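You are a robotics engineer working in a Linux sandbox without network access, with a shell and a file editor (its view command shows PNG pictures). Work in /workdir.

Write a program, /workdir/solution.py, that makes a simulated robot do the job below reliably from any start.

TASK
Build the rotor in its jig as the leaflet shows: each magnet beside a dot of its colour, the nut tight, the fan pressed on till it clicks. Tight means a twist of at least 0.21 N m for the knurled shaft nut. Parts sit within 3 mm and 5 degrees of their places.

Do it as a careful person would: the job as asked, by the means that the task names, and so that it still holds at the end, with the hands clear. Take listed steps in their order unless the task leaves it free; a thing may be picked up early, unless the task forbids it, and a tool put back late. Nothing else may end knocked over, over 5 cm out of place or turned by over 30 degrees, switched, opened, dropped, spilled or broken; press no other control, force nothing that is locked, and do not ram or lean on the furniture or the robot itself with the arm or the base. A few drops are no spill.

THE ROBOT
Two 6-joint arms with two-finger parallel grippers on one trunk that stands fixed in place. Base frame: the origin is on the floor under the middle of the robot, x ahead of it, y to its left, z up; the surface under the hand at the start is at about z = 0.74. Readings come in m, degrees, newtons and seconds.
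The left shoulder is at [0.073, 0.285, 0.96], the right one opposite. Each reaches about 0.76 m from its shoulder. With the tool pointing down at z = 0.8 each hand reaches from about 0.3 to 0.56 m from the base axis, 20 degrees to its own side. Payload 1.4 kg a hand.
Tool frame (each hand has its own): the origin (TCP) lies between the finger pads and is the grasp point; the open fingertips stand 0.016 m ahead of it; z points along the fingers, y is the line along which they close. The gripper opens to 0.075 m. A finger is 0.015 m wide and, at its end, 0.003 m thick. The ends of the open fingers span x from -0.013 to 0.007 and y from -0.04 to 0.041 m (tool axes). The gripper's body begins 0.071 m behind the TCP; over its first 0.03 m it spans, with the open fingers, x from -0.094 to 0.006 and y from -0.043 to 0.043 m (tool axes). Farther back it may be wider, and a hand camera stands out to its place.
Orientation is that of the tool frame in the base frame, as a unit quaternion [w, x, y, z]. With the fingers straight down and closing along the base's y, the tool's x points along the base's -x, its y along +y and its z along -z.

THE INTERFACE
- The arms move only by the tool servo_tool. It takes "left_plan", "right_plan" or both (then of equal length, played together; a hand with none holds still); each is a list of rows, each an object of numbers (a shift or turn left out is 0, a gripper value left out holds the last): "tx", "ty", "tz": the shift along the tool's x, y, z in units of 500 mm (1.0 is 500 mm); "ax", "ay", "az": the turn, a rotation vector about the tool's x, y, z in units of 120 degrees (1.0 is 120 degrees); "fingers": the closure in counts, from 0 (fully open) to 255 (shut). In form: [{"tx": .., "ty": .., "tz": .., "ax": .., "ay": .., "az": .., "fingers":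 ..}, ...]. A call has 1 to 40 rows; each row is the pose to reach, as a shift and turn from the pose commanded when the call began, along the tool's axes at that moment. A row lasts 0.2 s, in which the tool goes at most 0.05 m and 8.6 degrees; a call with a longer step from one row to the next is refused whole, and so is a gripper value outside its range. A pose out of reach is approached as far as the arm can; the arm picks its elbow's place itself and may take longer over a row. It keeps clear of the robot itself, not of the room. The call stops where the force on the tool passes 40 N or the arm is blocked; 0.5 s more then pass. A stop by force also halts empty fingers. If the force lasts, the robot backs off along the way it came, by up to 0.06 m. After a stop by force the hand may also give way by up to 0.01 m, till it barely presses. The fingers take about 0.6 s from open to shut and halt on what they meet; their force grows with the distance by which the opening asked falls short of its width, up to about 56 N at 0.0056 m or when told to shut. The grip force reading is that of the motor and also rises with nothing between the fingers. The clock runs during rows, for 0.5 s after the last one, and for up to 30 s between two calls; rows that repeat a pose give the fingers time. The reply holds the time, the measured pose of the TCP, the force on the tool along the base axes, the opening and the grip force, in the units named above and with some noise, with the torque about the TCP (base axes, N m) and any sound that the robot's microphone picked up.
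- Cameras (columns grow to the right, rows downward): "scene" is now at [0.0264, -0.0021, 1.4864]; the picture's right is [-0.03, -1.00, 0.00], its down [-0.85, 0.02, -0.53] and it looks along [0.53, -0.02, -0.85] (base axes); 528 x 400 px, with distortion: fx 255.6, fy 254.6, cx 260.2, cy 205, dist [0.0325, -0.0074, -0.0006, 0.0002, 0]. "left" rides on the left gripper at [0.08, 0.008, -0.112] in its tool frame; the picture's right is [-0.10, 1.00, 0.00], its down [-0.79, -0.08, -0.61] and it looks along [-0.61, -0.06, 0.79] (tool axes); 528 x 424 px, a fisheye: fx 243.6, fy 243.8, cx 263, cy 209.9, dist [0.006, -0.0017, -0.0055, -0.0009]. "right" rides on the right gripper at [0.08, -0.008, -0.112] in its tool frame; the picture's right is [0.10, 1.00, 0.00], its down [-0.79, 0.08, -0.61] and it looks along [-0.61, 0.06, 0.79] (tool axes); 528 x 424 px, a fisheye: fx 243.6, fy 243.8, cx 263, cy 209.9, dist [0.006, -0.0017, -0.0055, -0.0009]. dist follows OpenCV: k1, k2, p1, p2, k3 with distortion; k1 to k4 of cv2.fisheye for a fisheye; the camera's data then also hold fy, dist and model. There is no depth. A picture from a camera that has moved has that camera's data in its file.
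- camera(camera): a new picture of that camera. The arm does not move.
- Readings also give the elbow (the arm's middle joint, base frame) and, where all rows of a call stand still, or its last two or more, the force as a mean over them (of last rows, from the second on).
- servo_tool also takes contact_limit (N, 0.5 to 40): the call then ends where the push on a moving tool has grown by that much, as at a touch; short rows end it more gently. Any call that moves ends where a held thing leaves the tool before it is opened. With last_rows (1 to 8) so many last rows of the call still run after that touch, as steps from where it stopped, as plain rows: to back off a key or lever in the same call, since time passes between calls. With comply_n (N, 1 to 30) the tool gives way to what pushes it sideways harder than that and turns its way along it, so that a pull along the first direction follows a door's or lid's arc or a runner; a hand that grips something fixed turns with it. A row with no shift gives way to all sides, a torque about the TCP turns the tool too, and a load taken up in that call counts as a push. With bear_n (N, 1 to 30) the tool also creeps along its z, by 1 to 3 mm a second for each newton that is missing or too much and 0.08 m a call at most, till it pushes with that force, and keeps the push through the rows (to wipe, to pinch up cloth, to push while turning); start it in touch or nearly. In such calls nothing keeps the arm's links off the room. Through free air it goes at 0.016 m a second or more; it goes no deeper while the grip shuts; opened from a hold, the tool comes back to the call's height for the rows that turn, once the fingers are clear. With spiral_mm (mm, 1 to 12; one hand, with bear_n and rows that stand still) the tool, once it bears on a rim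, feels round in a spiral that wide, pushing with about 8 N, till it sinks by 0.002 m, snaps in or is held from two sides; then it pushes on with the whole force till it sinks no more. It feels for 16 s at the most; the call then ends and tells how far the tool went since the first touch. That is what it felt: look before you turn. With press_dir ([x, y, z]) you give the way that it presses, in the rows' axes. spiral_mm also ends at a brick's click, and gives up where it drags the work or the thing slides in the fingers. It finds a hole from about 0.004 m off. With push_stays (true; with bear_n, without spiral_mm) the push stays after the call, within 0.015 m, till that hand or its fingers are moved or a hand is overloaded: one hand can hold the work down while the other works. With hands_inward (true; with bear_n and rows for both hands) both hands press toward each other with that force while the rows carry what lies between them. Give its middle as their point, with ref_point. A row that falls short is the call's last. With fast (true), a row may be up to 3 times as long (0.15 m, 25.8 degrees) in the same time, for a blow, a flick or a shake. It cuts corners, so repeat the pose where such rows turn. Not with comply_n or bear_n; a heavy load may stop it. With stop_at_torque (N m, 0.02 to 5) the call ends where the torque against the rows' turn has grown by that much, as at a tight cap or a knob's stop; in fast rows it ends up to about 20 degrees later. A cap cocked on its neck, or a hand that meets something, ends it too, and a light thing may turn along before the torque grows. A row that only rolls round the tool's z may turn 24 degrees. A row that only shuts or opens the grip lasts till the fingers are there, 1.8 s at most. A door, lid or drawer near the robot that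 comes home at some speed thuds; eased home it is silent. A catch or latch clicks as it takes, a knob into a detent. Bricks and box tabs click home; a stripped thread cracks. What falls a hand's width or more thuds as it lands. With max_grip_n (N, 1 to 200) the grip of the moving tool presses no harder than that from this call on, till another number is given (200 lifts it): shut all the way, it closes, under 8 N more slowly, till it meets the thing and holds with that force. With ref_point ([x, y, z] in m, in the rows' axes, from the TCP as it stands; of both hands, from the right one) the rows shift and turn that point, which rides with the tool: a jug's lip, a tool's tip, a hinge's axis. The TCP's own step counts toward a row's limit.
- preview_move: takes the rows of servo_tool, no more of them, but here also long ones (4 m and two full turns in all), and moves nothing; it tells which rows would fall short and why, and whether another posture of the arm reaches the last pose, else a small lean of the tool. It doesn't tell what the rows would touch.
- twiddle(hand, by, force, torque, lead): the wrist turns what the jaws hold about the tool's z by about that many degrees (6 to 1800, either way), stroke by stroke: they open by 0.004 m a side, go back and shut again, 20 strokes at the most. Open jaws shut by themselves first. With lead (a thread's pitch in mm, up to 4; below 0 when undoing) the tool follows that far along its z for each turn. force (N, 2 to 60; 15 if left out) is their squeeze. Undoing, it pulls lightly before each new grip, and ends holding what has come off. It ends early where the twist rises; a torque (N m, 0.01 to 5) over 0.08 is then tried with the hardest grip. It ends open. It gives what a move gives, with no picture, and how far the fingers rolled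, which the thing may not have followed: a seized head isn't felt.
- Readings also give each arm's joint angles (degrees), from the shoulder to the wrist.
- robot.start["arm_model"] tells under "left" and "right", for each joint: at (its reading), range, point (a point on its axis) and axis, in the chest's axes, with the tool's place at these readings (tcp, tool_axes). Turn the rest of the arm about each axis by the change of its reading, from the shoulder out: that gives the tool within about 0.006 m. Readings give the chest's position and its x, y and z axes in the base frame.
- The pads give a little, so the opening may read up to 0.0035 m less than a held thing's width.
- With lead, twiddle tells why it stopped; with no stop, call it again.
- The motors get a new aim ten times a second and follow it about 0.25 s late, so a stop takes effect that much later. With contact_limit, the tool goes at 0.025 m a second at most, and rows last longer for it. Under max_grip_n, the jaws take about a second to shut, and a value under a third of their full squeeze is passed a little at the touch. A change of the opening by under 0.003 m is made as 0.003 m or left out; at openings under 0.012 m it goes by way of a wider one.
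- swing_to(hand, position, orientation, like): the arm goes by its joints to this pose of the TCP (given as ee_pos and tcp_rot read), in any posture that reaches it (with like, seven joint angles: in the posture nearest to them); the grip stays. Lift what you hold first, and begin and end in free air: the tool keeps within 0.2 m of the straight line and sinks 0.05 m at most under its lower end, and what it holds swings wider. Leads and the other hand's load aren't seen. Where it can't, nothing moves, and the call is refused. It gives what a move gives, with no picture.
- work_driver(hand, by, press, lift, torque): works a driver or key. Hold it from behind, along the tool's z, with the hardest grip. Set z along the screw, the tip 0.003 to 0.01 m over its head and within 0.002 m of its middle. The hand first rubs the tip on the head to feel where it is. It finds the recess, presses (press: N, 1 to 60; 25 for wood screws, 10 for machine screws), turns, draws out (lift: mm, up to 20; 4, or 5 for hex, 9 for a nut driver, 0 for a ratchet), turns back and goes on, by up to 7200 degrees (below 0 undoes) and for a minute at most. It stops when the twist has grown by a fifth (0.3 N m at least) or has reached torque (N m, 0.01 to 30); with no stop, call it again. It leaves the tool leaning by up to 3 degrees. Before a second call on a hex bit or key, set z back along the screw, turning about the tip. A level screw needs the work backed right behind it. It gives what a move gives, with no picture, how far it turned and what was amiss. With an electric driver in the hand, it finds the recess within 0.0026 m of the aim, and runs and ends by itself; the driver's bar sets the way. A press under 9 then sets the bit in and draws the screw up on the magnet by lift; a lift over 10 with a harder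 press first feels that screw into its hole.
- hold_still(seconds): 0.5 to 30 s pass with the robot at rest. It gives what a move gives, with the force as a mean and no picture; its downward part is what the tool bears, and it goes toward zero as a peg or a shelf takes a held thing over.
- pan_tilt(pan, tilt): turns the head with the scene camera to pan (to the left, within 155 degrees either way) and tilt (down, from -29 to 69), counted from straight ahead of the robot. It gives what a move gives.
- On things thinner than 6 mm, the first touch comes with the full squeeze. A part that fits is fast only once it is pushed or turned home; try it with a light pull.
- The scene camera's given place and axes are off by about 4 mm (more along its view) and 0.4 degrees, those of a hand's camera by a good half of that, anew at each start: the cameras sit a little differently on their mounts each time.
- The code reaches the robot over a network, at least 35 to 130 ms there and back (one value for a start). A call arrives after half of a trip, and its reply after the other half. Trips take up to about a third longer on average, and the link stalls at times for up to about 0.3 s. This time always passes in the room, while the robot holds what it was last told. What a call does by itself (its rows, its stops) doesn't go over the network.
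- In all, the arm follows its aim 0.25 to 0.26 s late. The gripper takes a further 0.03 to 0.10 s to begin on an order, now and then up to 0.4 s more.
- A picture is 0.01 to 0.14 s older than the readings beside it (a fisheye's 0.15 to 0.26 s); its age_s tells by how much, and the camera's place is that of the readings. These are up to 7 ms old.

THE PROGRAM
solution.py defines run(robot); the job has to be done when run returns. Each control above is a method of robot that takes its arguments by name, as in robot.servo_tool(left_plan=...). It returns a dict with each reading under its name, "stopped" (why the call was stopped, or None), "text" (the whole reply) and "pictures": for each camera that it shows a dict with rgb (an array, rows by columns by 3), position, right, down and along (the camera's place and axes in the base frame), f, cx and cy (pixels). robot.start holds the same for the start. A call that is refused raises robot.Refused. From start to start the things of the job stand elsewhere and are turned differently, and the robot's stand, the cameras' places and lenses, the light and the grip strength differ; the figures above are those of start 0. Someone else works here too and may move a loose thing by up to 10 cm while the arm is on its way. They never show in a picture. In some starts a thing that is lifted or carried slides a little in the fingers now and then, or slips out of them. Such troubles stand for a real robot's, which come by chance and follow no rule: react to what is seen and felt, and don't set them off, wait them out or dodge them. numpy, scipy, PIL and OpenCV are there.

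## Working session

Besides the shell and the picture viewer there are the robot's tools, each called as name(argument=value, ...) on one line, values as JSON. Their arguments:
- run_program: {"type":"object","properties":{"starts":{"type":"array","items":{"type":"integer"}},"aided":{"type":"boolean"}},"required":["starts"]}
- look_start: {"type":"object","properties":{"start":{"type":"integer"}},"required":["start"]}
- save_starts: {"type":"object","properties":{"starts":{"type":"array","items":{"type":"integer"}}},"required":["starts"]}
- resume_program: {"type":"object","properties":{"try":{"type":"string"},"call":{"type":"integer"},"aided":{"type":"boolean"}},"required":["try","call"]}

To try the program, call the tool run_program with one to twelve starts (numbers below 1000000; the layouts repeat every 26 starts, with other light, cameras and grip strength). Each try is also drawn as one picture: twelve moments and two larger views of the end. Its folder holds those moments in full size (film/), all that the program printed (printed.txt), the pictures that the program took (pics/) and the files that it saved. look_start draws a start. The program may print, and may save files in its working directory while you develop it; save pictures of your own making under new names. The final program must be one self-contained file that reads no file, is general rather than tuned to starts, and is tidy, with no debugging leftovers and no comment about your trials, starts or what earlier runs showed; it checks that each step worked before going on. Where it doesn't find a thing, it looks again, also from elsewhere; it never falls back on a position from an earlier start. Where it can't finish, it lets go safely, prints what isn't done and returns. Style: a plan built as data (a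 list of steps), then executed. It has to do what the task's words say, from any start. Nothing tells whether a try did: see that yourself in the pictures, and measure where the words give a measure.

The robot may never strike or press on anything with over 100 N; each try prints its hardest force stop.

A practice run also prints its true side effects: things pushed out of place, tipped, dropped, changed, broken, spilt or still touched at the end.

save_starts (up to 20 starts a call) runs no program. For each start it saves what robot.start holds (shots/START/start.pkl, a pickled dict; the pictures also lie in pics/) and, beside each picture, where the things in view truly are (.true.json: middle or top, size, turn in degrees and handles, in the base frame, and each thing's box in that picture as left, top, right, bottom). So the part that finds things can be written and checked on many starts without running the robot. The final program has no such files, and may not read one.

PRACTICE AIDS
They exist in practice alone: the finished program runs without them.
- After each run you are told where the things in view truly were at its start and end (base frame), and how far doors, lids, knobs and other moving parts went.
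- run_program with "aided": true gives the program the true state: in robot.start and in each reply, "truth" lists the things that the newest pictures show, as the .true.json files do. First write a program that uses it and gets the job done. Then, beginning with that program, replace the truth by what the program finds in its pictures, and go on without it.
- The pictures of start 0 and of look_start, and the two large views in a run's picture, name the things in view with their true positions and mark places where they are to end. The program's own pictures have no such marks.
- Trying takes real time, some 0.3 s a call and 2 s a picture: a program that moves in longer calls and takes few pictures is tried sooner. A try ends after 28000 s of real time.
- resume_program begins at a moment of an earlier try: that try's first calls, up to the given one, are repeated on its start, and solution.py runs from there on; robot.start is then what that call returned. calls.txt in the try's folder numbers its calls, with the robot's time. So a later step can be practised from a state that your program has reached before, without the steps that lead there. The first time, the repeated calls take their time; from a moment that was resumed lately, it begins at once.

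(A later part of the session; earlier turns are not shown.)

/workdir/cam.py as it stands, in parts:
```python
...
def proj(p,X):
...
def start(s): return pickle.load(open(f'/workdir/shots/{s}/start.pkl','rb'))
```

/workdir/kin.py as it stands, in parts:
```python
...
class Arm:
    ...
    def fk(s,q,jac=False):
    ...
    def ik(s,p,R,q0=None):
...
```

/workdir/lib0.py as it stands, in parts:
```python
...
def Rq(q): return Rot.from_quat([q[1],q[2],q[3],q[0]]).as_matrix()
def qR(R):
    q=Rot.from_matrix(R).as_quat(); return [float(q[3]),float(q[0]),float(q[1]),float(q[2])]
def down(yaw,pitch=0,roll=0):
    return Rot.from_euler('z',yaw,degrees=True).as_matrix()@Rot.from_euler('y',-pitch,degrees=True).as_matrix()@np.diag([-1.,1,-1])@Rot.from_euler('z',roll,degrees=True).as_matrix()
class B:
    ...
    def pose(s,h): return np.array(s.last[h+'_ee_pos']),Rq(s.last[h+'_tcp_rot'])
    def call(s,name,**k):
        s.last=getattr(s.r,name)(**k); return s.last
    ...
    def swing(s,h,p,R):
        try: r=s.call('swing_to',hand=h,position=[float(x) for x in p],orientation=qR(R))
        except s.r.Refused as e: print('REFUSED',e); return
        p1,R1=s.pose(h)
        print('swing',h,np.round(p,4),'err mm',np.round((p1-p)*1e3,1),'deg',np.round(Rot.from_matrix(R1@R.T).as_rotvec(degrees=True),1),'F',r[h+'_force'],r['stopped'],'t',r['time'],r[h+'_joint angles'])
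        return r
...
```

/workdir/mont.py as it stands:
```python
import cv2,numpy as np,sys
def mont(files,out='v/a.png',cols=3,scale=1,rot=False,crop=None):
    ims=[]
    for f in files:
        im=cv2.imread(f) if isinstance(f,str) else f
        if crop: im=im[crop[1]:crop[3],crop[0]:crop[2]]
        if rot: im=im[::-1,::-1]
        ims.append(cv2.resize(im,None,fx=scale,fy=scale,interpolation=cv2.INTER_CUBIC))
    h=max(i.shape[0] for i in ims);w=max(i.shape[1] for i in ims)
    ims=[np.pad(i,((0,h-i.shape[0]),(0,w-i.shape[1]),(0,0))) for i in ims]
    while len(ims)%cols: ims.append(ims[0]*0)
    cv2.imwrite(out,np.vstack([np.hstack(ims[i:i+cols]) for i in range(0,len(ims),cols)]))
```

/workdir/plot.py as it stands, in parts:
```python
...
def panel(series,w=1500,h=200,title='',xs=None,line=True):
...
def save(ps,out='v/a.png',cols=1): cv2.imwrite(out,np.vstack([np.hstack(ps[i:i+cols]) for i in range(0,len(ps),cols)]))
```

```bash
cd /workdir; cat $(ls -d runs/* | tail -1)/printed.txt | head -60
```

```text
swing left [0.3  0.4  0.95] err mm [-5.8  0.7  0.3] deg [ 0.1  1.9 -1.7] F [1.4, -0.6, 0.1] None t 1.0 [-21.4, -1.6, 0.0, 112.0, 61.9, 86.9, -22.9]
swing right [0.53 0.02 0.88] err mm [-12.5  -5.6  -3.6] deg [-0.3  3.5 -1.5] F [-2.1, -1.7, -0.4] None t 2.1 [34.2, 47.7, 0.0, 63.7, 36.6, 89.6, 2.3]
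A 0 ([1.6, 3.7, 2.4], [1.0, -0.5, -0.5])
A 1 ([1.6, 2.8, 1.9], [0.6, -0.5, -0.1])
A 2 ([1.7, 2.8, 1.9], [0.6, -0.5, -0.1])
A 3 ([1.7, 2.8, 1.9], [0.6, -0.5, -0.1])
A 4 ([1.8, 2.8, 1.9], [0.6, -0.5, -0.1])
A 5 ([1.6, 2.9, 2.2], [0.6, -0.5, -0.1])
A 0 ([-0.3, -3.4, -3.7], [-1.1, 0.2, 1.0])
A 1 ([-0.7, -2.5, -3.6], [-0.7, 0.4, 0.4])
A 2 ([-0.7, -2.5, -3.5], [-0.7, 0.3, 0.4])
A 3 ([-0.7, -2.4, -3.3], [-0.7, 0.3, 0.4])
A 4 ([-0.7, -2.4, -3.2], [-0.7, 0.3, 0.4])
A 5 ([-0.7, -2.3, -3.1], [-0.6, 0.4, 0.4])
A 0 ([2.4, 3.6, 4.4], [0.9, -0.6, -0.5])
A 1 ([1.7, 2.0, 3.4], [0.7, -0.4, -0.4])
A 2 ([1.7, 2.0, 3.3], [0.7, -0.4, -0.4])
A 3 ([1.6, 1.9, 3.2], [0.7, -0.4, -0.4])
A 4 ([1.6, 1.9, 3.1], [0.7, -0.4, -0.4])
A 5 ([1.6, 1.8, 3.0], [0.7, -0.4, -0.4])
B ([-2.6, 0.6, -3.8], [-0.2, 0.9, 0.6])
B ([2.0, 0.4, -2.8], [-0.4, -0.6, 0.2])
B ([-1.8, 0.8, 2.0], [0.1, 0.1, 0.6])
B ([-0.8, 1.9, 2.8], [0.4, -0.4, 0.7])
E ([-1.8, -1.0, -4.3], [-0.6, 0.9, -0.6])
E ([0.6, 1.1, -4.8], [0.4, 0.1, 0.8])
E ([-1.4, -0.9, -3.5], [-0.6, 0.7, -0.5])
E ([-1.6, -0.6, 0.5], [-0.4, 0.1, -0.5])
C 1.5 12 1 ([0.9, 1.4, 1.5], [0.3, -0.2, 0.1])
C 1.5 12 1 ([-1.6, -1.0, -2.9], [-0.2, 0.3, -0.2])
C 1.5 12 1 ([1.4, 1.1, 1.8], [-0.0, -0.1, -0.3])
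C 1.5 12 1 ([0.2, 0.7, 1.2], [-0.1, -0.2, 0.2])
C 1.5 12 1 ([-0.7, -2.4, -4.3], [-0.4, 0.5, -0.5])
C 1.5 16 2 ([-1.6, -1.0, -3.3], [-0.3, 0.5, 0.1])
C 1.5 16 2 ([2.0, 0.7, 3.3], [0.4, -0.6, -0.1])
C 1.5 16 2 ([0.9, 0.3, 0.6], [0.2, -0.1, -0.1])
C 1.5 16 2 ([1.0, 1.1, 3.0], [0.3, -0.5, -0.1])
C 1.5 16 2 ([1.6, -0.8, 0.1], [0.0, -0.0, -0.1])
Traceback (most recent call last):
  File "solution.py", line 94, in run
    go([A.fk(q+a*(-1)**k*(1-k/N)) for k in range(N+1) for _ in range(rep)],'C'); print('C',amp,N,rep,err(p,R))
    ~~^^^^^^^^^^^^^^^^^^^^^^^^^^^^^^^^^^^^^^^^^^^^^^^^^^^^^^^^^^^^^^^^^^^^^^^^^
  File "solution.py", line 76, in go
    r=b.call('servo_tool',right_plan=rows,**k); pc,Rc=poses[-1][0].copy(),poses[-1][1].copy()
  File "solution.py", line 12, in call
    s.last=getattr(s.r,name)(**k); return s.last
           ~~~~~~~~~~~~~~~~~^^^^^
Refused: row 2 steps farther than a row can; nothing moved
```

```bash
cd /workdir; ls . runs; cat > anf4.py <<'E'
from kin import *
from lib0 import Rq
np.set_printoptions(linewidth=200,precision=2,suppress=True,floatmode='fixed')
m,log=pickle.load(open('runs/005_start6/fric.pkl','rb'))
A=Arm(m['right'])
QC=np.degrees([l[0] for l in log]);Q=np.array([np.array(l[1]['right_joint angles'])[[0,1,3,4,5,6]] for l in log])
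E=Q-QC
for nm,sl in (('a',slice(36,100)),('b',slice(140,204))):
    e=E[sl]; print(nm,'mean',e.mean(0),'sd',e.std(0)); print(np.corrcoef(e.T))
    # error against direction of travel
    idx=np.arange(len(Q))[sl]
    for j in range(6):
        d=QC[idx,j]-Q[idx-1,j]
        big=np.abs(d)>0.8
        X=np.c_[np.ones(big.sum()),np.sign(d[big]),d[big]]
        c,*_=np.linalg.lstsq(X,e[big,j],rcond=None); print(j,c,'res',(e[big,j]-X@c).std())
    # Cartesian
    PC=np.array([A.fk(np.radians(q))[0] for q in QC[idx]]);P=np.array([log[i][1]['right_ee_pos'] for i in idx])
    print('cart sd',(P-PC).std(0)*1e3, 'mean',(P-PC).mean(0)*1e3)
    # wrist centre error
    W=lambda q:A.fk(np.radians(q),True)[3][3]
    print('wrist sd',np.array([W(Q[i])-W(QC[i]) for i in idx]).std(0)*1e3)
E
python3 anf4.py
```

```text
.:
anf.py
anf2.py
anf3.py
cam.py
kin.py
lib0.py
mont.py
pics
plot.py
runs
shots
solution.py
start0
tab.py
v

runs:
002_start1
004_start6
005_start6
006_start6
a mean [-0.02 -0.12  0.17  0.08 -0.08  0.01] sd [0.14 0.39 0.50 0.78 0.68 0.69]
[[ 1.00 -0.23  0.19 -0.06  0.16  0.02]
 [-0.23  1.00 -0.51  0.30  0.01 -0.01]
 [ 0.19 -0.51  1.00 -0.46  0.01  0.02]
 [-0.06  0.30 -0.46  1.00 -0.09 -0.11]
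 [ 0.16  0.01  0.01 -0.09  1.00 -0.10]
 [ 0.02 -0.01  0.02 -0.11 -0.10  1.00]]
0 [ 0.01 -0.15  0.03] res 0.12993747327094288
1 [-0.11 -0.25 -0.09] res 0.24824415594223478
2 [ 0.11 -0.20  0.00] res 0.4903317507368813
3 [ 0.09 -0.43 -0.14] res 0.34837117457061284
4 [-0.01 -0.44 -0.12] res 0.15159188989783506
5 [-0.01 -0.58 -0.07] res 0.15685768501742975
cart sd [2.75 2.34 3.54] mean [-0.76 -0.43 -0.26]
wrist sd [1.29 1.03 2.67]
b mean [ 0.05 -0.12  0.09  0.19  0.03 -0.05] sd [0.15 0.28 0.28 0.66 0.59 0.72]
[[ 1.00  0.31 -0.20 -0.16  0.18  0.05]
 [ 0.31  1.00 -0.30 -0.00 -0.26  0.09]
 [-0.20 -0.30  1.00 -0.31 -0.05 -0.33]
 [-0.16 -0.00 -0.31  1.00  0.02  0.20]
 [ 0.18 -0.26 -0.05  0.02  1.00  0.09]
 [ 0.05  0.09 -0.33  0.20  0.09  1.00]]
0 [ 0.03 -0.05 -0.03] res 0.12968981209962782
1 [-0.14 -0.05 -0.16] res 0.22579359460679244
2 [ 0.08  0.01 -0.10] res 0.27391759549473305
3 [ 0.08 -0.48 -0.09] res 0.2021254957905311
4 [-0.02 -0.46 -0.09] res 0.17816646264738048
5 [ 0.06 -0.57 -0.08] res 0.1673671082844502
cart sd [2.65 2.01 1.84] mean [-1.12 -0.12  0.02]
wrist sd [0.92 0.97 1.63]
```

```bash
cd /workdir; cat lib0.py > solution.py; sed -n '3,/^def down/p' kin.py | head -n -1 >> solution.py; cat >> solution.py <<'E'
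def run(robot):
    b=B(robot); rng=np.random.default_rng(0); log=[]
    b.swing('left',(0.3,0.4,0.95),down(0,10))
    h='right'; A=Arm(robot.start['arm_model'][h])
    p0=np.array([0.53,0.02,0.88]);R0=down(34,35)
    b.swing(h,p0,R0); pc=p0.copy();Rc=R0.copy()
    def go(poses,tag,**k):
        nonlocal pc,Rc
        rows=[]
        for p,R in poses:
            rows+=b.rows(Rc.T@(p-pc),Rot.from_matrix(Rc.T@R).as_rotvec(),n=1)
        r=b.call('servo_tool',right_plan=rows,**k); pc,Rc=poses[-1][0].copy(),poses[-1][1].copy()
        log.append((tag,pc.copy(),Rc.copy(),{k:v for k,v in r.items() if k not in('pictures','truth')}))
    def tgt(): return p0+rng.uniform(-.012,.012,3),Rot.from_rotvec(rng.uniform(-2,2,3),degrees=True).as_matrix()@R0
    qof=lambda p,R:A.ik(p,R,A.ik(p0,R0)[0])[0]
    # single-joint staircases
    q0=qof(p0,R0)
    for j,st in enumerate([.08,.1,.1,.2,.2]):
        go([(p0,R0)]*3,'reset')
        for s in list(range(1,11))+list(range(9,-7,-1)):
            q=q0.copy();q[j]+=np.radians(st*s); go([A.fk(q)]*2,f'J{j}')
    for g,nr in ((0.7,2),(1.0,2)):
      for i in range(6):
        p,R=tgt(); go([(p,R)]*2,'D'); es=[]
        for k in range(8):
            pm,Rm=b.pose(h); go([(pc+g*(p-pm),R)]*nr,'D'); es.append(np.round((b.pose(h)[0]-p)*1e3,1).tolist())
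        print('D',g,es)
    pickle.dump((robot.start['arm_model'],log),open('fric.pkl','wb'))
E
```

```text
(no output)
```

run_program(starts=[6])

```text
start 6: the program ran to its end; ended at 250 s after 245 calls; force stops 0; side effects: none; picture: runs/007_start6/film.png
truly, at the start (base frame, m): collared shaft middle [0.436, 0.118, 0.797], turned -36.0 degrees; slotted core middle [0.615, 0.381, 0.756], turned 30.0 degrees; brass end ring middle [0.465, 0.276, 0.747], turned 83.0 degrees; red magnet middle [0.414, -0.009, 0.761], turned -58.0 degrees; blue magnet middle [0.438, -0.049, 0.761], turned -58.0 degrees; red magnet middle [0.463, -0.089, 0.761], turned -58.0 degrees; blue magnet middle [0.455, 0.016, 0.761], turned -58.0 degrees; red magnet middle [0.479, -0.024, 0.761], turned -58.0 degrees; blue magnet middle [0.504, -0.064, 0.761], turned -58.0 degrees; knurled shaft nut middle [0.625, -0.064, 0.746], turned -44.0 degrees; cooling fan middle [0.647, -0.15, 0.747], turned 35.0 degrees; magnet holder middle [0.459, -0.036, 0.747], turned -58.0 degrees
truly, at the end (base frame, m): collared shaft middle [0.436, 0.118, 0.797], turned -36.0 degrees; slotted core middle [0.615, 0.381, 0.756], turned 30.0 degrees; brass end ring middle [0.465, 0.276, 0.747], turned 83.0 degrees; red magnet middle [0.414, -0.009, 0.761], turned -58.0 degrees; blue magnet middle [0.438, -0.049, 0.761], turned -58.0 degrees; red magnet middle [0.463, -0.089, 0.761], turned -58.0 degrees; blue magnet middle [0.455, 0.016, 0.761], turned -58.0 degrees; red magnet middle [0.479, -0.024, 0.761], turned -58.0 degrees; blue magnet middle [0.504, -0.064, 0.761], turned -58.0 degrees; knurled shaft nut middle [0.625, -0.064, 0.746], turned -44.0 degrees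; cooling fan middle [0.647, -0.15, 0.747], turned 35.0 degrees; magnet holder middle [0.459, -0.036, 0.747], turned -58.0 degrees; shaft holder middle [0.655, 0.19, 0.754], turned -90.0 degrees; leaflet middle [0.907, 0.075, 0.873], turned -95.0 degrees
swing left [0.3  0.4  0.95] err mm [-5.8  0.7  0.3] deg [ 0.1  1.9 -1.7] F [1.4, -0.6, 0.1] None t 1.0 [-21.4, -1.6, 0.0, 112.0, 61.9, 86.9, -22.9]
swing right [0.53 0.02 0.88] err mm [-12.5  -5.6  -3.6] deg [-0.3  3.5 -1.5] F [-2.1, -1.7, -0.4] None t 2.1 [34.2, 47.7, 0.0, 63.7, 36.6, 89.6, 2.3]
D 0.7 [[-0.2, 0.8, -0.8], [0.4, -0.7, -0.8], [-0.1, -0.3, -0.9], [-0.1, -0.2, -1.2], [0.4, 1.0, 1.2], [0.1, -1.0, -0.5], [-0.7, -0.1, -0.6], [1.0, 0.2, 1.1]]
D 0.7 [[1.7, 0.4, -0.6], [0.8, 1.0, 1.0], [-1.1, -0.5, -1.0], [-1.2, -0.3, -0.8], [0.1, 0.4, 1.0], [0.2, 0.5, 1.2], [0.2, 0.5, 1.4], [0.1, -0.1, 0.9]]
D 0.7 [[0.2, -0.2, 1.3], [-0.9, -0.3, -0.4], [-0.8, -0.3, -1.3], [0.0, -0.0, 0.1], [0.1, 0.1, 0.1], [0.1, 0.1, 0.1], [0.5, 1.0, 0.7], [0.6, 0.8, 0.5]]
D 0.7 [[3.8, 2.7, 4.0], [-2.9, -1.3, -4.1], [2.0, 2.8, 3.5], [-2.3, -1.1, -2.5], [0.9, 1.2, 1.7], [0.3, -0.2, 0.2], [0.2, -0.2, 0.1], [0.0, -0.0, -0.1]]
D 0.7 [[0.9, 0.4, -0.9], [0.9, 0.4, -0.8], [-1.1, -0.8, -1.1], [0.0, -0.2, 0.5], [0.1, -0.2, 0.6], [-0.4, 0.1, 0.5], [-0.3, 0.2, 0.4], [0.2, 0.2, 1.4]]
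D 0.7 [[-0.0, 0.3, 1.1], [0.6, -0.1, -0.2], [-0.7, -0.4, -1.8], [-0.7, -0.2, -1.7], [-0.4, -0.6, -1.5], [2.5, 1.4, 2.9], [-2.4, -1.3, -3.9], [-0.4, 0.7, -0.1]]
D 1.0 [[-2.3, -2.2, -2.1], [2.3, 1.8, 2.6], [-3.5, -3.3, -7.6], [4.4, 2.2, 7.1], [-4.0, -3.0, -6.6], [3.5, 2.0, 6.4], [-3.7, -1.9, -7.3], [3.3, 2.3, 4.8]]
D 1.0 [[4.4, 2.8, 6.7], [-4.6, -2.2, -7.6], [5.0, 4.1, 7.5], [-3.4, -2.5, -5.8], [2.7, 2.0, 6.2], [-3.4, -2.1, -4.3], [4.2, 2.1, 5.6], [-3.8, -3.3, -6.3]]
D 1.0 [[-3.4, -3.1, -5.5], [3.7, 2.1, 4.5], [-3.8, -2.9, -7.7], [3.9, 3.8, 8.0], [-4.0, -3.4, -6.3], [3.9, 2.8, 6.0], [-3.1, -2.7, -5.2], [3.3, 2.7, 5.9]]
D 1.0 [[4.2, 3.0, 4.9], [-3.2, -1.6, -5.2], [3.3, 2.3, 4.8], [-2.8, -2.3, -3.8], [3.1, 2.4, 5.6], [-3.0, -1.2, -4.3], [3.1, 1.5, 3.9], [-2.3, -1.5, -3.9]]
D 1.0 [[-2.2, -1.6, -4.7], [2.0, 1.1, 2.6], [-1.6, -1.4, -2.4], [1.7, 1.2, 2.4], [-3.0, -1.1, -3.4], [2.8, 0.7, 3.9], [-2.7, -1.8, -3.5], [2.5, 2.0, 4.5]]
D 1.0 [[-1.9, -1.2, -3.9], [1.9, 1.3, 4.7], [-3.0, -2.0, -3.6], [2.2, 2.0, 4.2], [-2.7, -3.6, -5.5], [3.1, 1.8, 5.8], [-2.8, -1.2, -4.5], [3.9, 2.8, 3.4]]
```

```bash
cd /workdir; cat > anf5.py <<'E'
from kin import *
from plot import *
from lib0 import Rq
import glob
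m,log=pickle.load(open(sorted(glob.glob('runs/*'))[-1]+'/fric.pkl','rb'))
A=Arm(m['right'])
log=[l for l in log if l[0]!='D']
q0=A.ik(log[0][1],log[0][2])[0]
QC=np.degrees([A.ik(l[1],l[2],q0)[0]-q0 for l in log]);Q=np.degrees([A.ik(np.array(l[3]['right_ee_pos']),Rq(l[3]['right_tcp_rot']),q0)[0]-q0 for l in log])
save([panel([QC[:,j],Q[:,j]]) for j in range(5)])
E
python3 anf5.py
```

```text
(no output)
```

View /workdir/v/a.png

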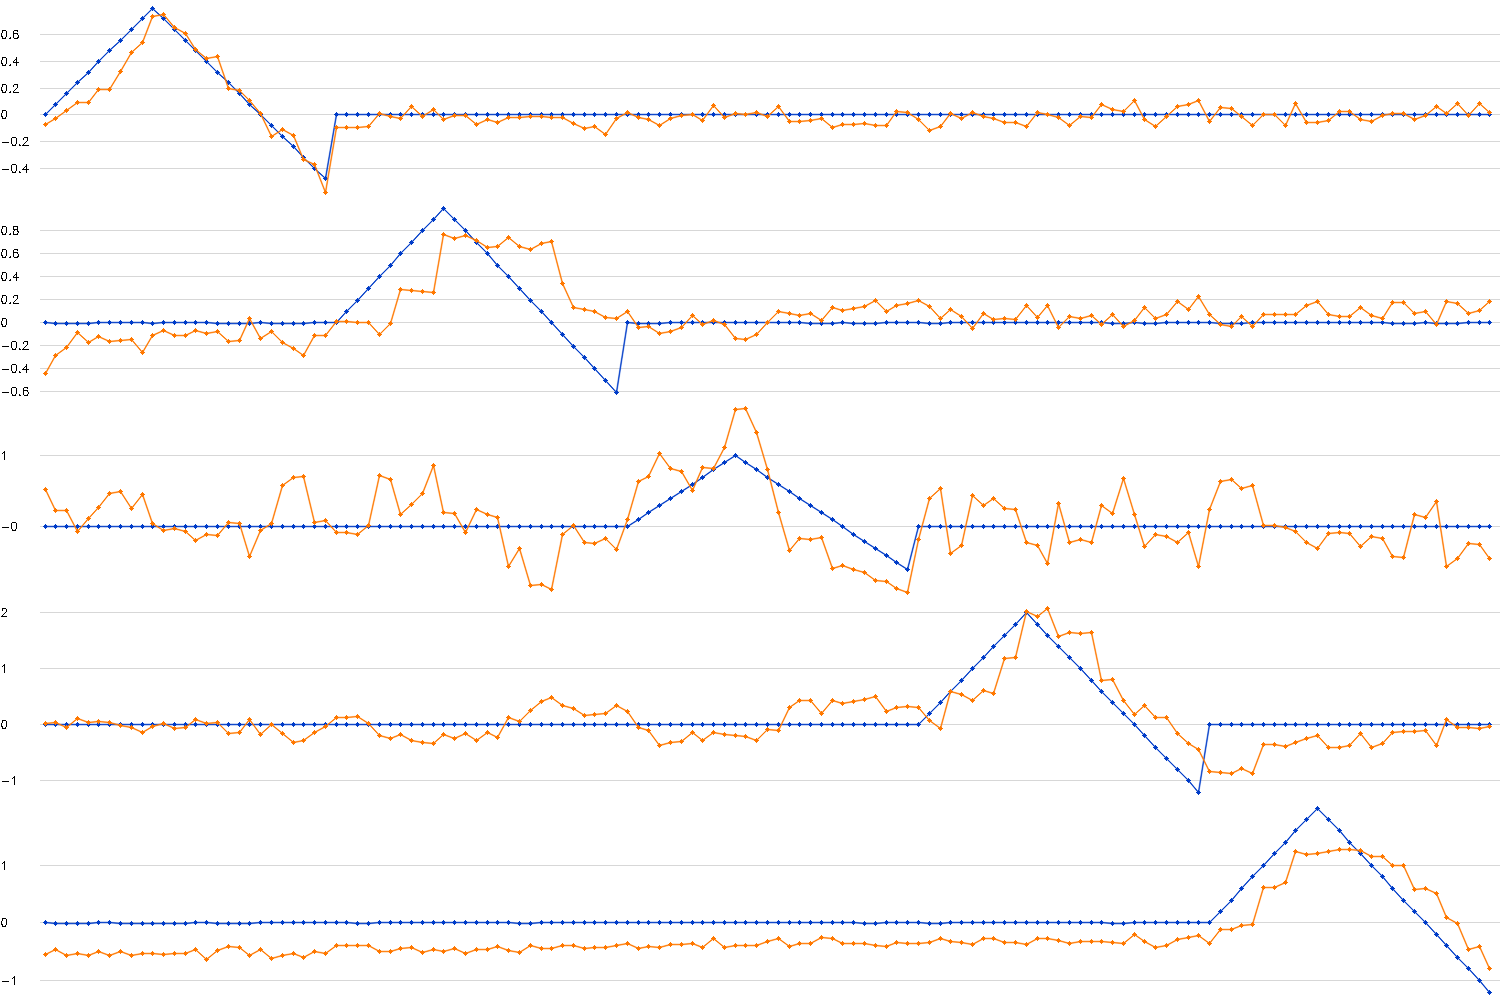

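```bash
cd /workdir; cat > anf6.py <<'E'
from kin import *
from plot import *
from lib0 import Rq
np.set_printoptions(linewidth=200,precision=2,suppress=True,floatmode='fixed')
m,log=pickle.load(open('runs/007_start6/fric.pkl','rb'))
A=Arm(m['right'])
PC=np.array([l[1] for l in log])*1e3;P=np.array([l[3]['right_ee_pos'] for l in log])*1e3
u=np.array([np.cos(.6),np.sin(.6),0]);B=np.array([u,[-u[1],u[0],0],[0,0,1]])
PC=(PC-PC[0])@B.T;P=(P-log[0][1]*1e3)@B.T
save([x for j in range(3) for x in (panel([PC[:,j],P[:,j]]),panel([P[:,j]-PC[:,j]],h=130))])
D=[i for i,l in enumerate(log) if l[0]=='D'][2:]
D=np.array(D)
for j in range(3):
    X=np.c_[PC[D,j]-PC[D-1,j],PC[D-1,j]-P[D-1,j],PC[D-1,j]-PC[D-2,j],PC[D-2,j]-P[D-2,j],np.ones(len(D))]
    y=P[D,j]-P[D-1,j]
    c,*_=np.linalg.lstsq(X,y,rcond=None);print(c,(y-X@c).std())
for i in D[50:70]: print(PC[i],P[i],log[i][3]['right_joint angles'],log[i][3]['right_force'])
E
python3 anf6.py
```

```text
[ 1.18  0.91 -0.09 -0.49  0.14] 1.1193348150706324
[1.07 0.21 0.01 0.03 0.13] 0.6053050648782862
[ 1.06  0.92 -0.10 -0.54 -0.38] 1.776564500900282
[ 1.93 -6.13 -9.46] [ -0.53  -4.49 -12.70] [33.5, 48.8, 0.0, 65.0, 31.4, 89.2, 0.4] [2.5, 1.3, 1.1]
[ 3.86 -6.32 -6.70] [ 2.25 -3.97 -8.90] [33.6, 48.8, 0.0, 64.4, 31.4, 89.2, 0.4] [-0.2, -1.0, -0.3]
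[ 5.00  7.91 10.42] [ 6.65 10.96 13.20] [35.5, 49.6, 0.0, 57.9, 37.3, 91.0, 1.2] [-4.1, -2.4, 0.3]
[3.35 4.85 7.63] [1.86 7.33 8.30] [35.2, 49.5, 0.0, 58.8, 37.6, 91.0, 1.2] [2.4, 1.3, 0.3]
[6.48 5.43 9.75] [ 7.92  8.03 13.00] [35.2, 50.2, 0.0, 56.7, 38.1, 91.0, 1.2] [-3.9, -3.2, -1.2]
[3.56 5.31 7.17] [0.25 7.10 2.80] [35.2, 49.9, 0.0, 59.0, 37.7, 91.0, 1.2] [2.0, 0.9, 0.1]
[ 8.31  6.12 14.79] [ 9.88  7.18 17.50] [35.2, 50.7, 0.0, 54.9, 39.3, 91.0, 1.2] [-3.7, -2.7, 0.3]
[3.43 6.85 7.70] [0.01 7.63 3.80] [35.2, 49.8, 0.0, 58.9, 37.9, 91.0, 1.2] [4.3, 2.0, -0.4]
[ 8.41  7.13 14.32] [ 9.02  7.52 16.80] [35.2, 50.5, 0.0, 55.4, 39.1, 91.0, 1.2] [-3.9, -2.0, -0.9]
[4.39 7.52 7.94] [0.88 8.37 3.10] [35.3, 50.1, 0.0, 58.5, 38.0, 91.0, 1.2] [4.0, 2.3, -0.2]
[ 8.51  7.06 15.25] [ 9.03  7.88 15.20] [35.2, 50.5, 0.0, 55.7, 38.8, 91.0, 1.2] [-3.5, -3.1, -0.8]
[-0.33 -4.49 -2.60] [-4.59 -5.83 -8.10] [33.5, 46.9, 0.0, 67.6, 30.0, 89.5, 0.0] [3.8, 2.3, -0.2]
[ 3.93 -3.15  2.90] [ 4.91 -4.69  4.10] [33.6, 47.1, 0.0, 65.4, 30.1, 89.3, 0.0] [-1.5, -2.0, 0.7]
[-1.30 -2.95 -3.80] [ -5.34  -3.74 -10.20] [33.7, 46.5, 0.0, 69.0, 28.6, 89.3, 0.0] [2.5, 2.2, 0.8]
[ 3.71 -3.70  3.80] [ 6.14 -3.96  4.90] [33.7, 47.2, 0.0, 64.9, 30.4, 89.3, 0.0] [-3.1, -2.8, -0.5]
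[-2.76 -4.23 -3.71] [-4.52 -4.66 -8.40] [33.6, 46.5, 0.0, 68.5, 29.1, 89.3, 0.0] [3.5, 2.3, 0.0]
[ 1.44 -4.06  2.09] [ 3.05 -4.39  3.60] [33.6, 46.6, 0.0, 66.3, 29.8, 89.3, 0.0] [-3.8, -1.2, -0.6]
[-1.95 -4.16 -4.11] [-4.30 -4.33 -6.90] [33.6, 46.4, 0.0, 68.4, 29.2, 89.3, 0.0] [3.4, 2.7, 0.9]
[ 2.02 -4.32  0.19] [ 4.35 -5.16  3.00] [33.5, 46.9, 0.0, 66.0, 29.7, 89.3, 0.0] [-3.6, -2.2, -0.4]
[-2.66 -3.65 -5.41] [-5.30 -5.10 -8.90] [33.5, 46.4, 0.0, 69.0, 28.8, 89.3, 0.0] [3.9, 1.9, -0.5]
```

View /workdir/v/a.png

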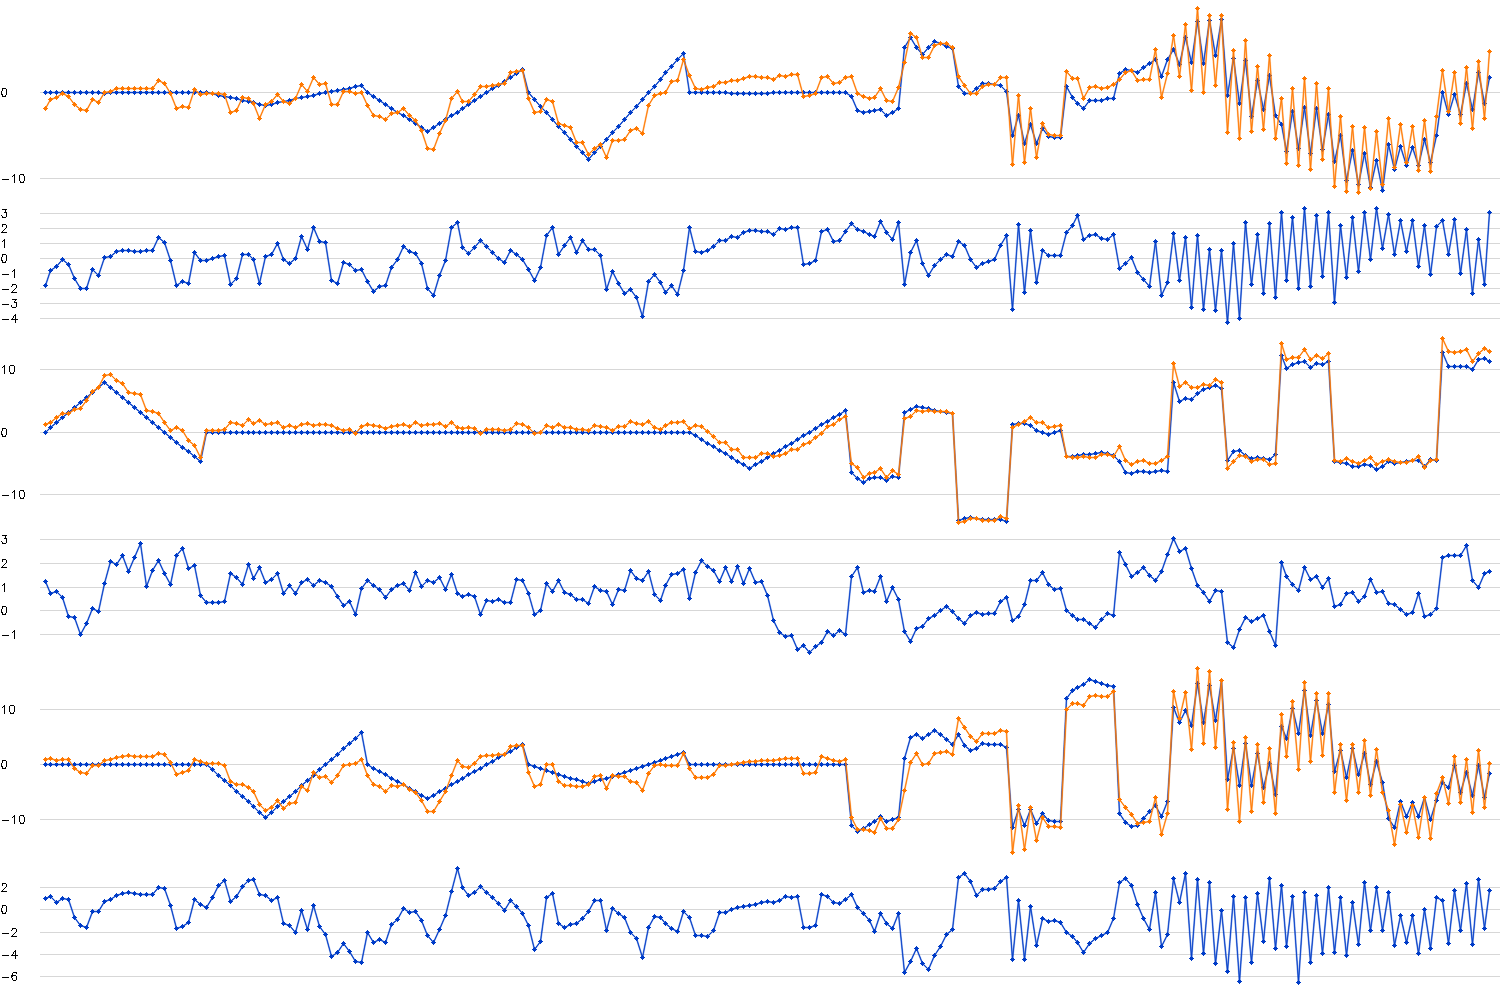

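```bash
cd /workdir; cat lib0.py > solution.py; sed -n '3,/^def down/p' kin.py | head -n -1 >> solution.py; cat >> solution.py <<'E'
def run(robot):
    b=B(robot); rng=np.random.default_rng(0); data=[]
    AR={h:Arm(robot.start['arm_model'][h]) for h in('left','right')}
    def shot(c,tag):
        time.sleep(0.9)
        r=robot.camera(camera=c); st=b.call('hold_still',seconds=0.5)
        data.append((tag,c,r['pictures'][c],{k:v for k,v in st.items() if k not in('pictures','truth')}))
    def sw(h,p,R):
        try: b.call('swing_to',hand=h,position=[float(x) for x in p],orientation=qR(R)); return True
        except robot.Refused as e: print('ref',h,p); return False
    park={'left':(0.25,0.5,0.97),'right':(0.25,-0.5,0.97)}
    sw('left',park['left'],down(40,10)); sw('right',park['right'],down(-40,10))
    shot('scene','scene')
    for h in ('right','left'):
        for f in (0,85,170,255,0):
            b.call('servo_tool',**{h+'_plan':[{'fingers':f}]}); shot(h,'fing%d'%f)
    jig=np.array([0.58,0.05,0.77])
    for h,s in (('right',-1),('left',1)):
        base=np.array([0.06,0.3*s]); n=0
        for k in range(400):
            if n>=22: break
            yaw=rng.uniform(-60,60)-30*s; pitch=rng.uniform(0,45)
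            R=down(yaw,pitch)
            d=rng.uniform(0.05,0.2); 
            p=jig-R@np.array([rng.uniform(0,.05),rng.uniform(-.04,.04),d])
            if p[2]<0.9 and (h=='left' or p[2]<0.85): continue
            if (p+R@[.1,0,-.11])[2]<0.9: continue
            q,e=AR[h].ik(p,R)
            if e>1e-3 or np.degrees(q[2])<25: continue
            if n==0: sw(h,(0.4,0.2*s,1.0),down(-10*s,25))
            if sw(h,p,R): shot(h,'jig'); n+=1
        sw(h,(0.4,0.2*s,1.0),down(-10*s,25)); sw(h,park[h],down(40*s,10))
    b.call('pan_tilt',pan=0,tilt=40)
    sw('right',(0.4,-0.2,1.1),down(30,70))
    for roll in (-110,-50,0,40,100):
        if sw('right',(0.3,0.02,1.27),down(85,90,roll)): shot('scene','grip')
    b.call('servo_tool',right_plan=[{'fingers':255}]); shot('scene','grip')
    if sw('right',(0.3,0.02,1.27),down(85,90,40)): shot('scene','grip')
    pickle.dump((robot.start['arm_model'],data),open('data.pkl','wb'))
E
python3 -c "
from kin import *
d=pickle.load(open('shots/0/start.pkl','rb'));A=Arm(d['arm_model']['right'])
from lib0 import down
for r in (-110,-50,0,40,100):
    q,e=A.ik(np.array([.3,.02,1.27]),down(85,90,r));print(np.degrees(q).round(),e)
"
```

```text
[ 21. 118.   2.  88.   2. 118.] 0.5833325739804738
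[ 39. -18. 102.   7.  44. -50.] 5.439051676033716e-06
[ 34. -12.  93.   9.  39.  -0.] 2.752051381225226e-07
[31. -8. 93.  5. 36. 40.] 4.123545065907662e-08
[ 29.  -8. 102.  -4.  34. 100.] 3.663964204990526e-08
```

run_program(starts=[6])

```text
start 6: the program ran to its end; ended at 218 s after 195 calls; force stops 0; side effects: none; picture: runs/008_start6/film.png
truly, at the start (base frame, m): collared shaft middle [0.436, 0.118, 0.797], turned -36.0 degrees; slotted core middle [0.615, 0.381, 0.756], turned 30.0 degrees; brass end ring middle [0.465, 0.276, 0.747], turned 83.0 degrees; red magnet middle [0.414, -0.009, 0.761], turned -58.0 degrees; blue magnet middle [0.438, -0.049, 0.761], turned -58.0 degrees; red magnet middle [0.463, -0.089, 0.761], turned -58.0 degrees; blue magnet middle [0.455, 0.016, 0.761], turned -58.0 degrees; red magnet middle [0.479, -0.024, 0.761], turned -58.0 degrees; blue magnet middle [0.504, -0.064, 0.761], turned -58.0 degrees; knurled shaft nut middle [0.625, -0.064, 0.746], turned -44.0 degrees; cooling fan middle [0.647, -0.15, 0.747], turned 35.0 degrees; magnet holder middle [0.459, -0.036, 0.747], turned -58.0 degrees
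truly, at the end (base frame, m): collared shaft middle [0.436, 0.118, 0.797], turned -36.0 degrees; slotted core middle [0.615, 0.381, 0.756], turned 30.0 degrees; brass end ring middle [0.465, 0.276, 0.747], turned 83.0 degrees; red magnet middle [0.414, -0.009, 0.761], turned -58.0 degrees; blue magnet middle [0.438, -0.049, 0.761], turned -58.0 degrees; red magnet middle [0.463, -0.089, 0.761], turned -58.0 degrees; blue magnet middle [0.455, 0.016, 0.761], turned -58.0 degrees; red magnet middle [0.479, -0.024, 0.761], turned -58.0 degrees; blue magnet middle [0.504, -0.064, 0.761], turned -58.0 degrees; knurled shaft nut middle [0.625, -0.064, 0.746], turned -44.0 degrees; cooling fan middle [0.647, -0.15, 0.747], turned 35.0 degrees
```

```bash
cd /workdir; python3 -c "
from mont import *
import pickle,glob
m,D=pickle.load(open(sorted(glob.glob('runs/*'))[-1]+'/data.pkl','rb'))
print(len(D),[d[0] for d in D])
g=[d[2]['rgb'][...,::-1] for d in D if d[0]=='grip']
mont(g,cols=3,scale=1.5,crop=(130,60,490,330))
"
```

```text
62 ['scene', 'fing0', 'fing85', 'fing170', 'fing255', 'fing0', 'fing0', 'fing85', 'fing170', 'fing255', 'fing0', 'jig', 'jig', 'jig', 'jig', 'jig', 'jig', 'jig', 'jig', 'jig', 'jig', 'jig', 'jig', 'jig', 'jig', 'jig', 'jig', 'jig', 'jig', 'jig', 'jig', 'jig', 'jig', 'jig', 'jig', 'jig', 'jig', 'jig', 'jig', 'jig', 'jig', 'jig', 'jig', 'jig', 'jig', 'jig', 'jig', 'jig', 'jig', 'jig', 'jig', 'jig', 'jig', 'jig', 'jig', 'grip', 'grip', 'grip', 'grip', 'grip', 'grip', 'grip']
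```

View /workdir/v/a.png

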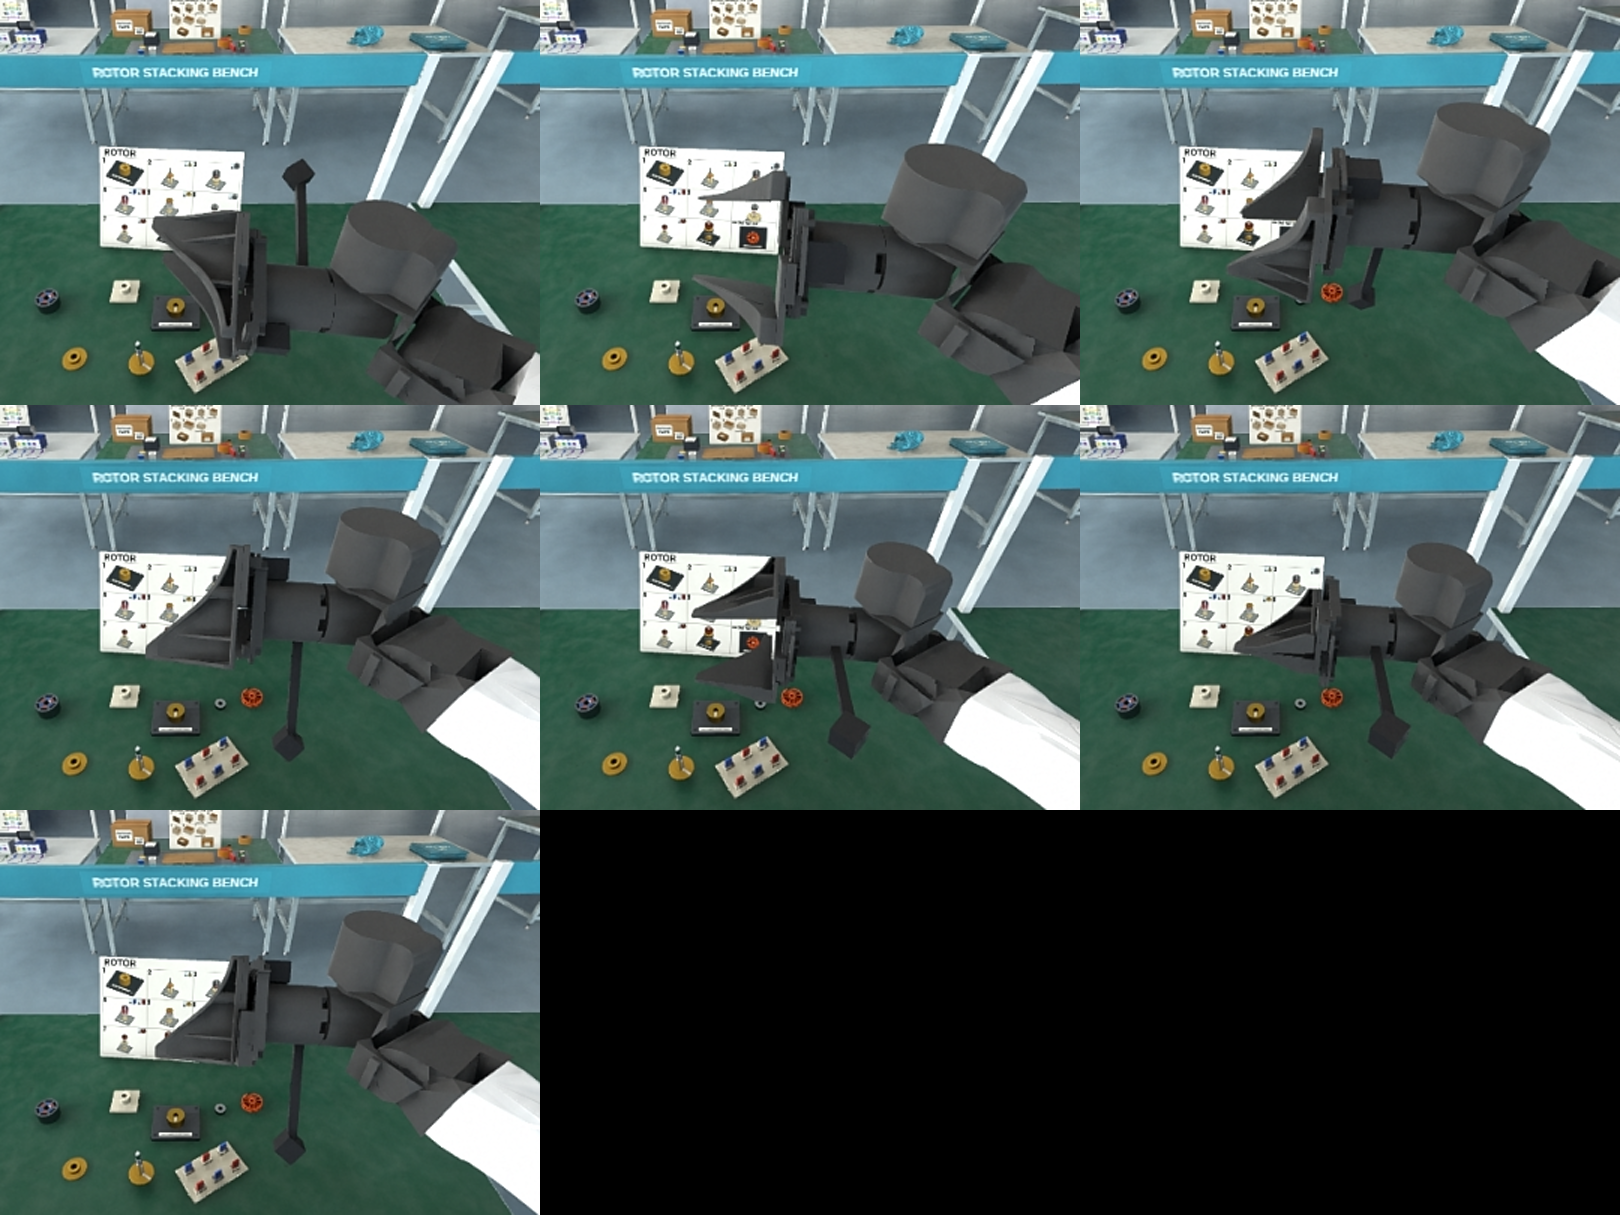

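```bash
cd /workdir; cat > prof.py <<'E'
from mont import *
from cam import *
from lib0 import Rq
m,D=pickle.load(open('runs/008_start6/data.pkl','rb'))
g=[d for d in D if d[0]=='grip']
out=[]
def rect(d,f,a,b,s=3.2):
    p=np.array(d[3]['right_ee_pos']);R=Rq(d[3]['right_tcp_rot'])
    U,V=np.meshgrid(np.arange(a[0],a[1],1/s),np.arange(b[0],b[1],1/s))
    uv=proj(d[2],f(U.ravel(),V.ravel())/1e3@R.T+p).reshape(*U.shape,2).astype(np.float32)
    im=cv2.remap(d[2]['rgb'],uv[...,0],uv[...,1],cv2.INTER_CUBIC)[...,::-1]
    im=(255*(im/255.)**.6).astype(np.uint8).copy()
    for u in range(a[0],a[1],20):
        cv2.putText(im,str(u),(int((u-a[0])*s),12),0,.4,(0,255,255))
        for v in range(b[0],b[1],20):
            cv2.circle(im,(int((u-a[0])*s),int((v-b[0])*s)),2,(0,0,255),-1); cv2.putText(im,str(v),(0,int((v-b[0])*s)),0,.4,(0,255,255))
    return im
mont([rect(g[6],lambda u,v:np.c_[v,0*u,u],(-200,40),(-120,120)),rect(g[1],lambda u,v:np.c_[0*u-30,v,u],(-200,40),(-120,120))],cols=2)
f=[d[2]['rgb'][...,::-1] for d in D if d[0].startswith('fing')]
f=[(255*(x/255.)**.6).astype(np.uint8) for x in f]
mont([f[0],f[1],f[2],f[3]],cols=2,scale=2.3,crop=(90,150,440,370),out='v/b.png')
print([(d[3][d[1]+'_width']) for d in D if d[0].startswith('fing')])
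E
python3 prof.py
```

```text
[0.075, 0.05, 0.025, 0.0, 0.075, 0.075, 0.05, 0.025, 0.0, 0.075]
```

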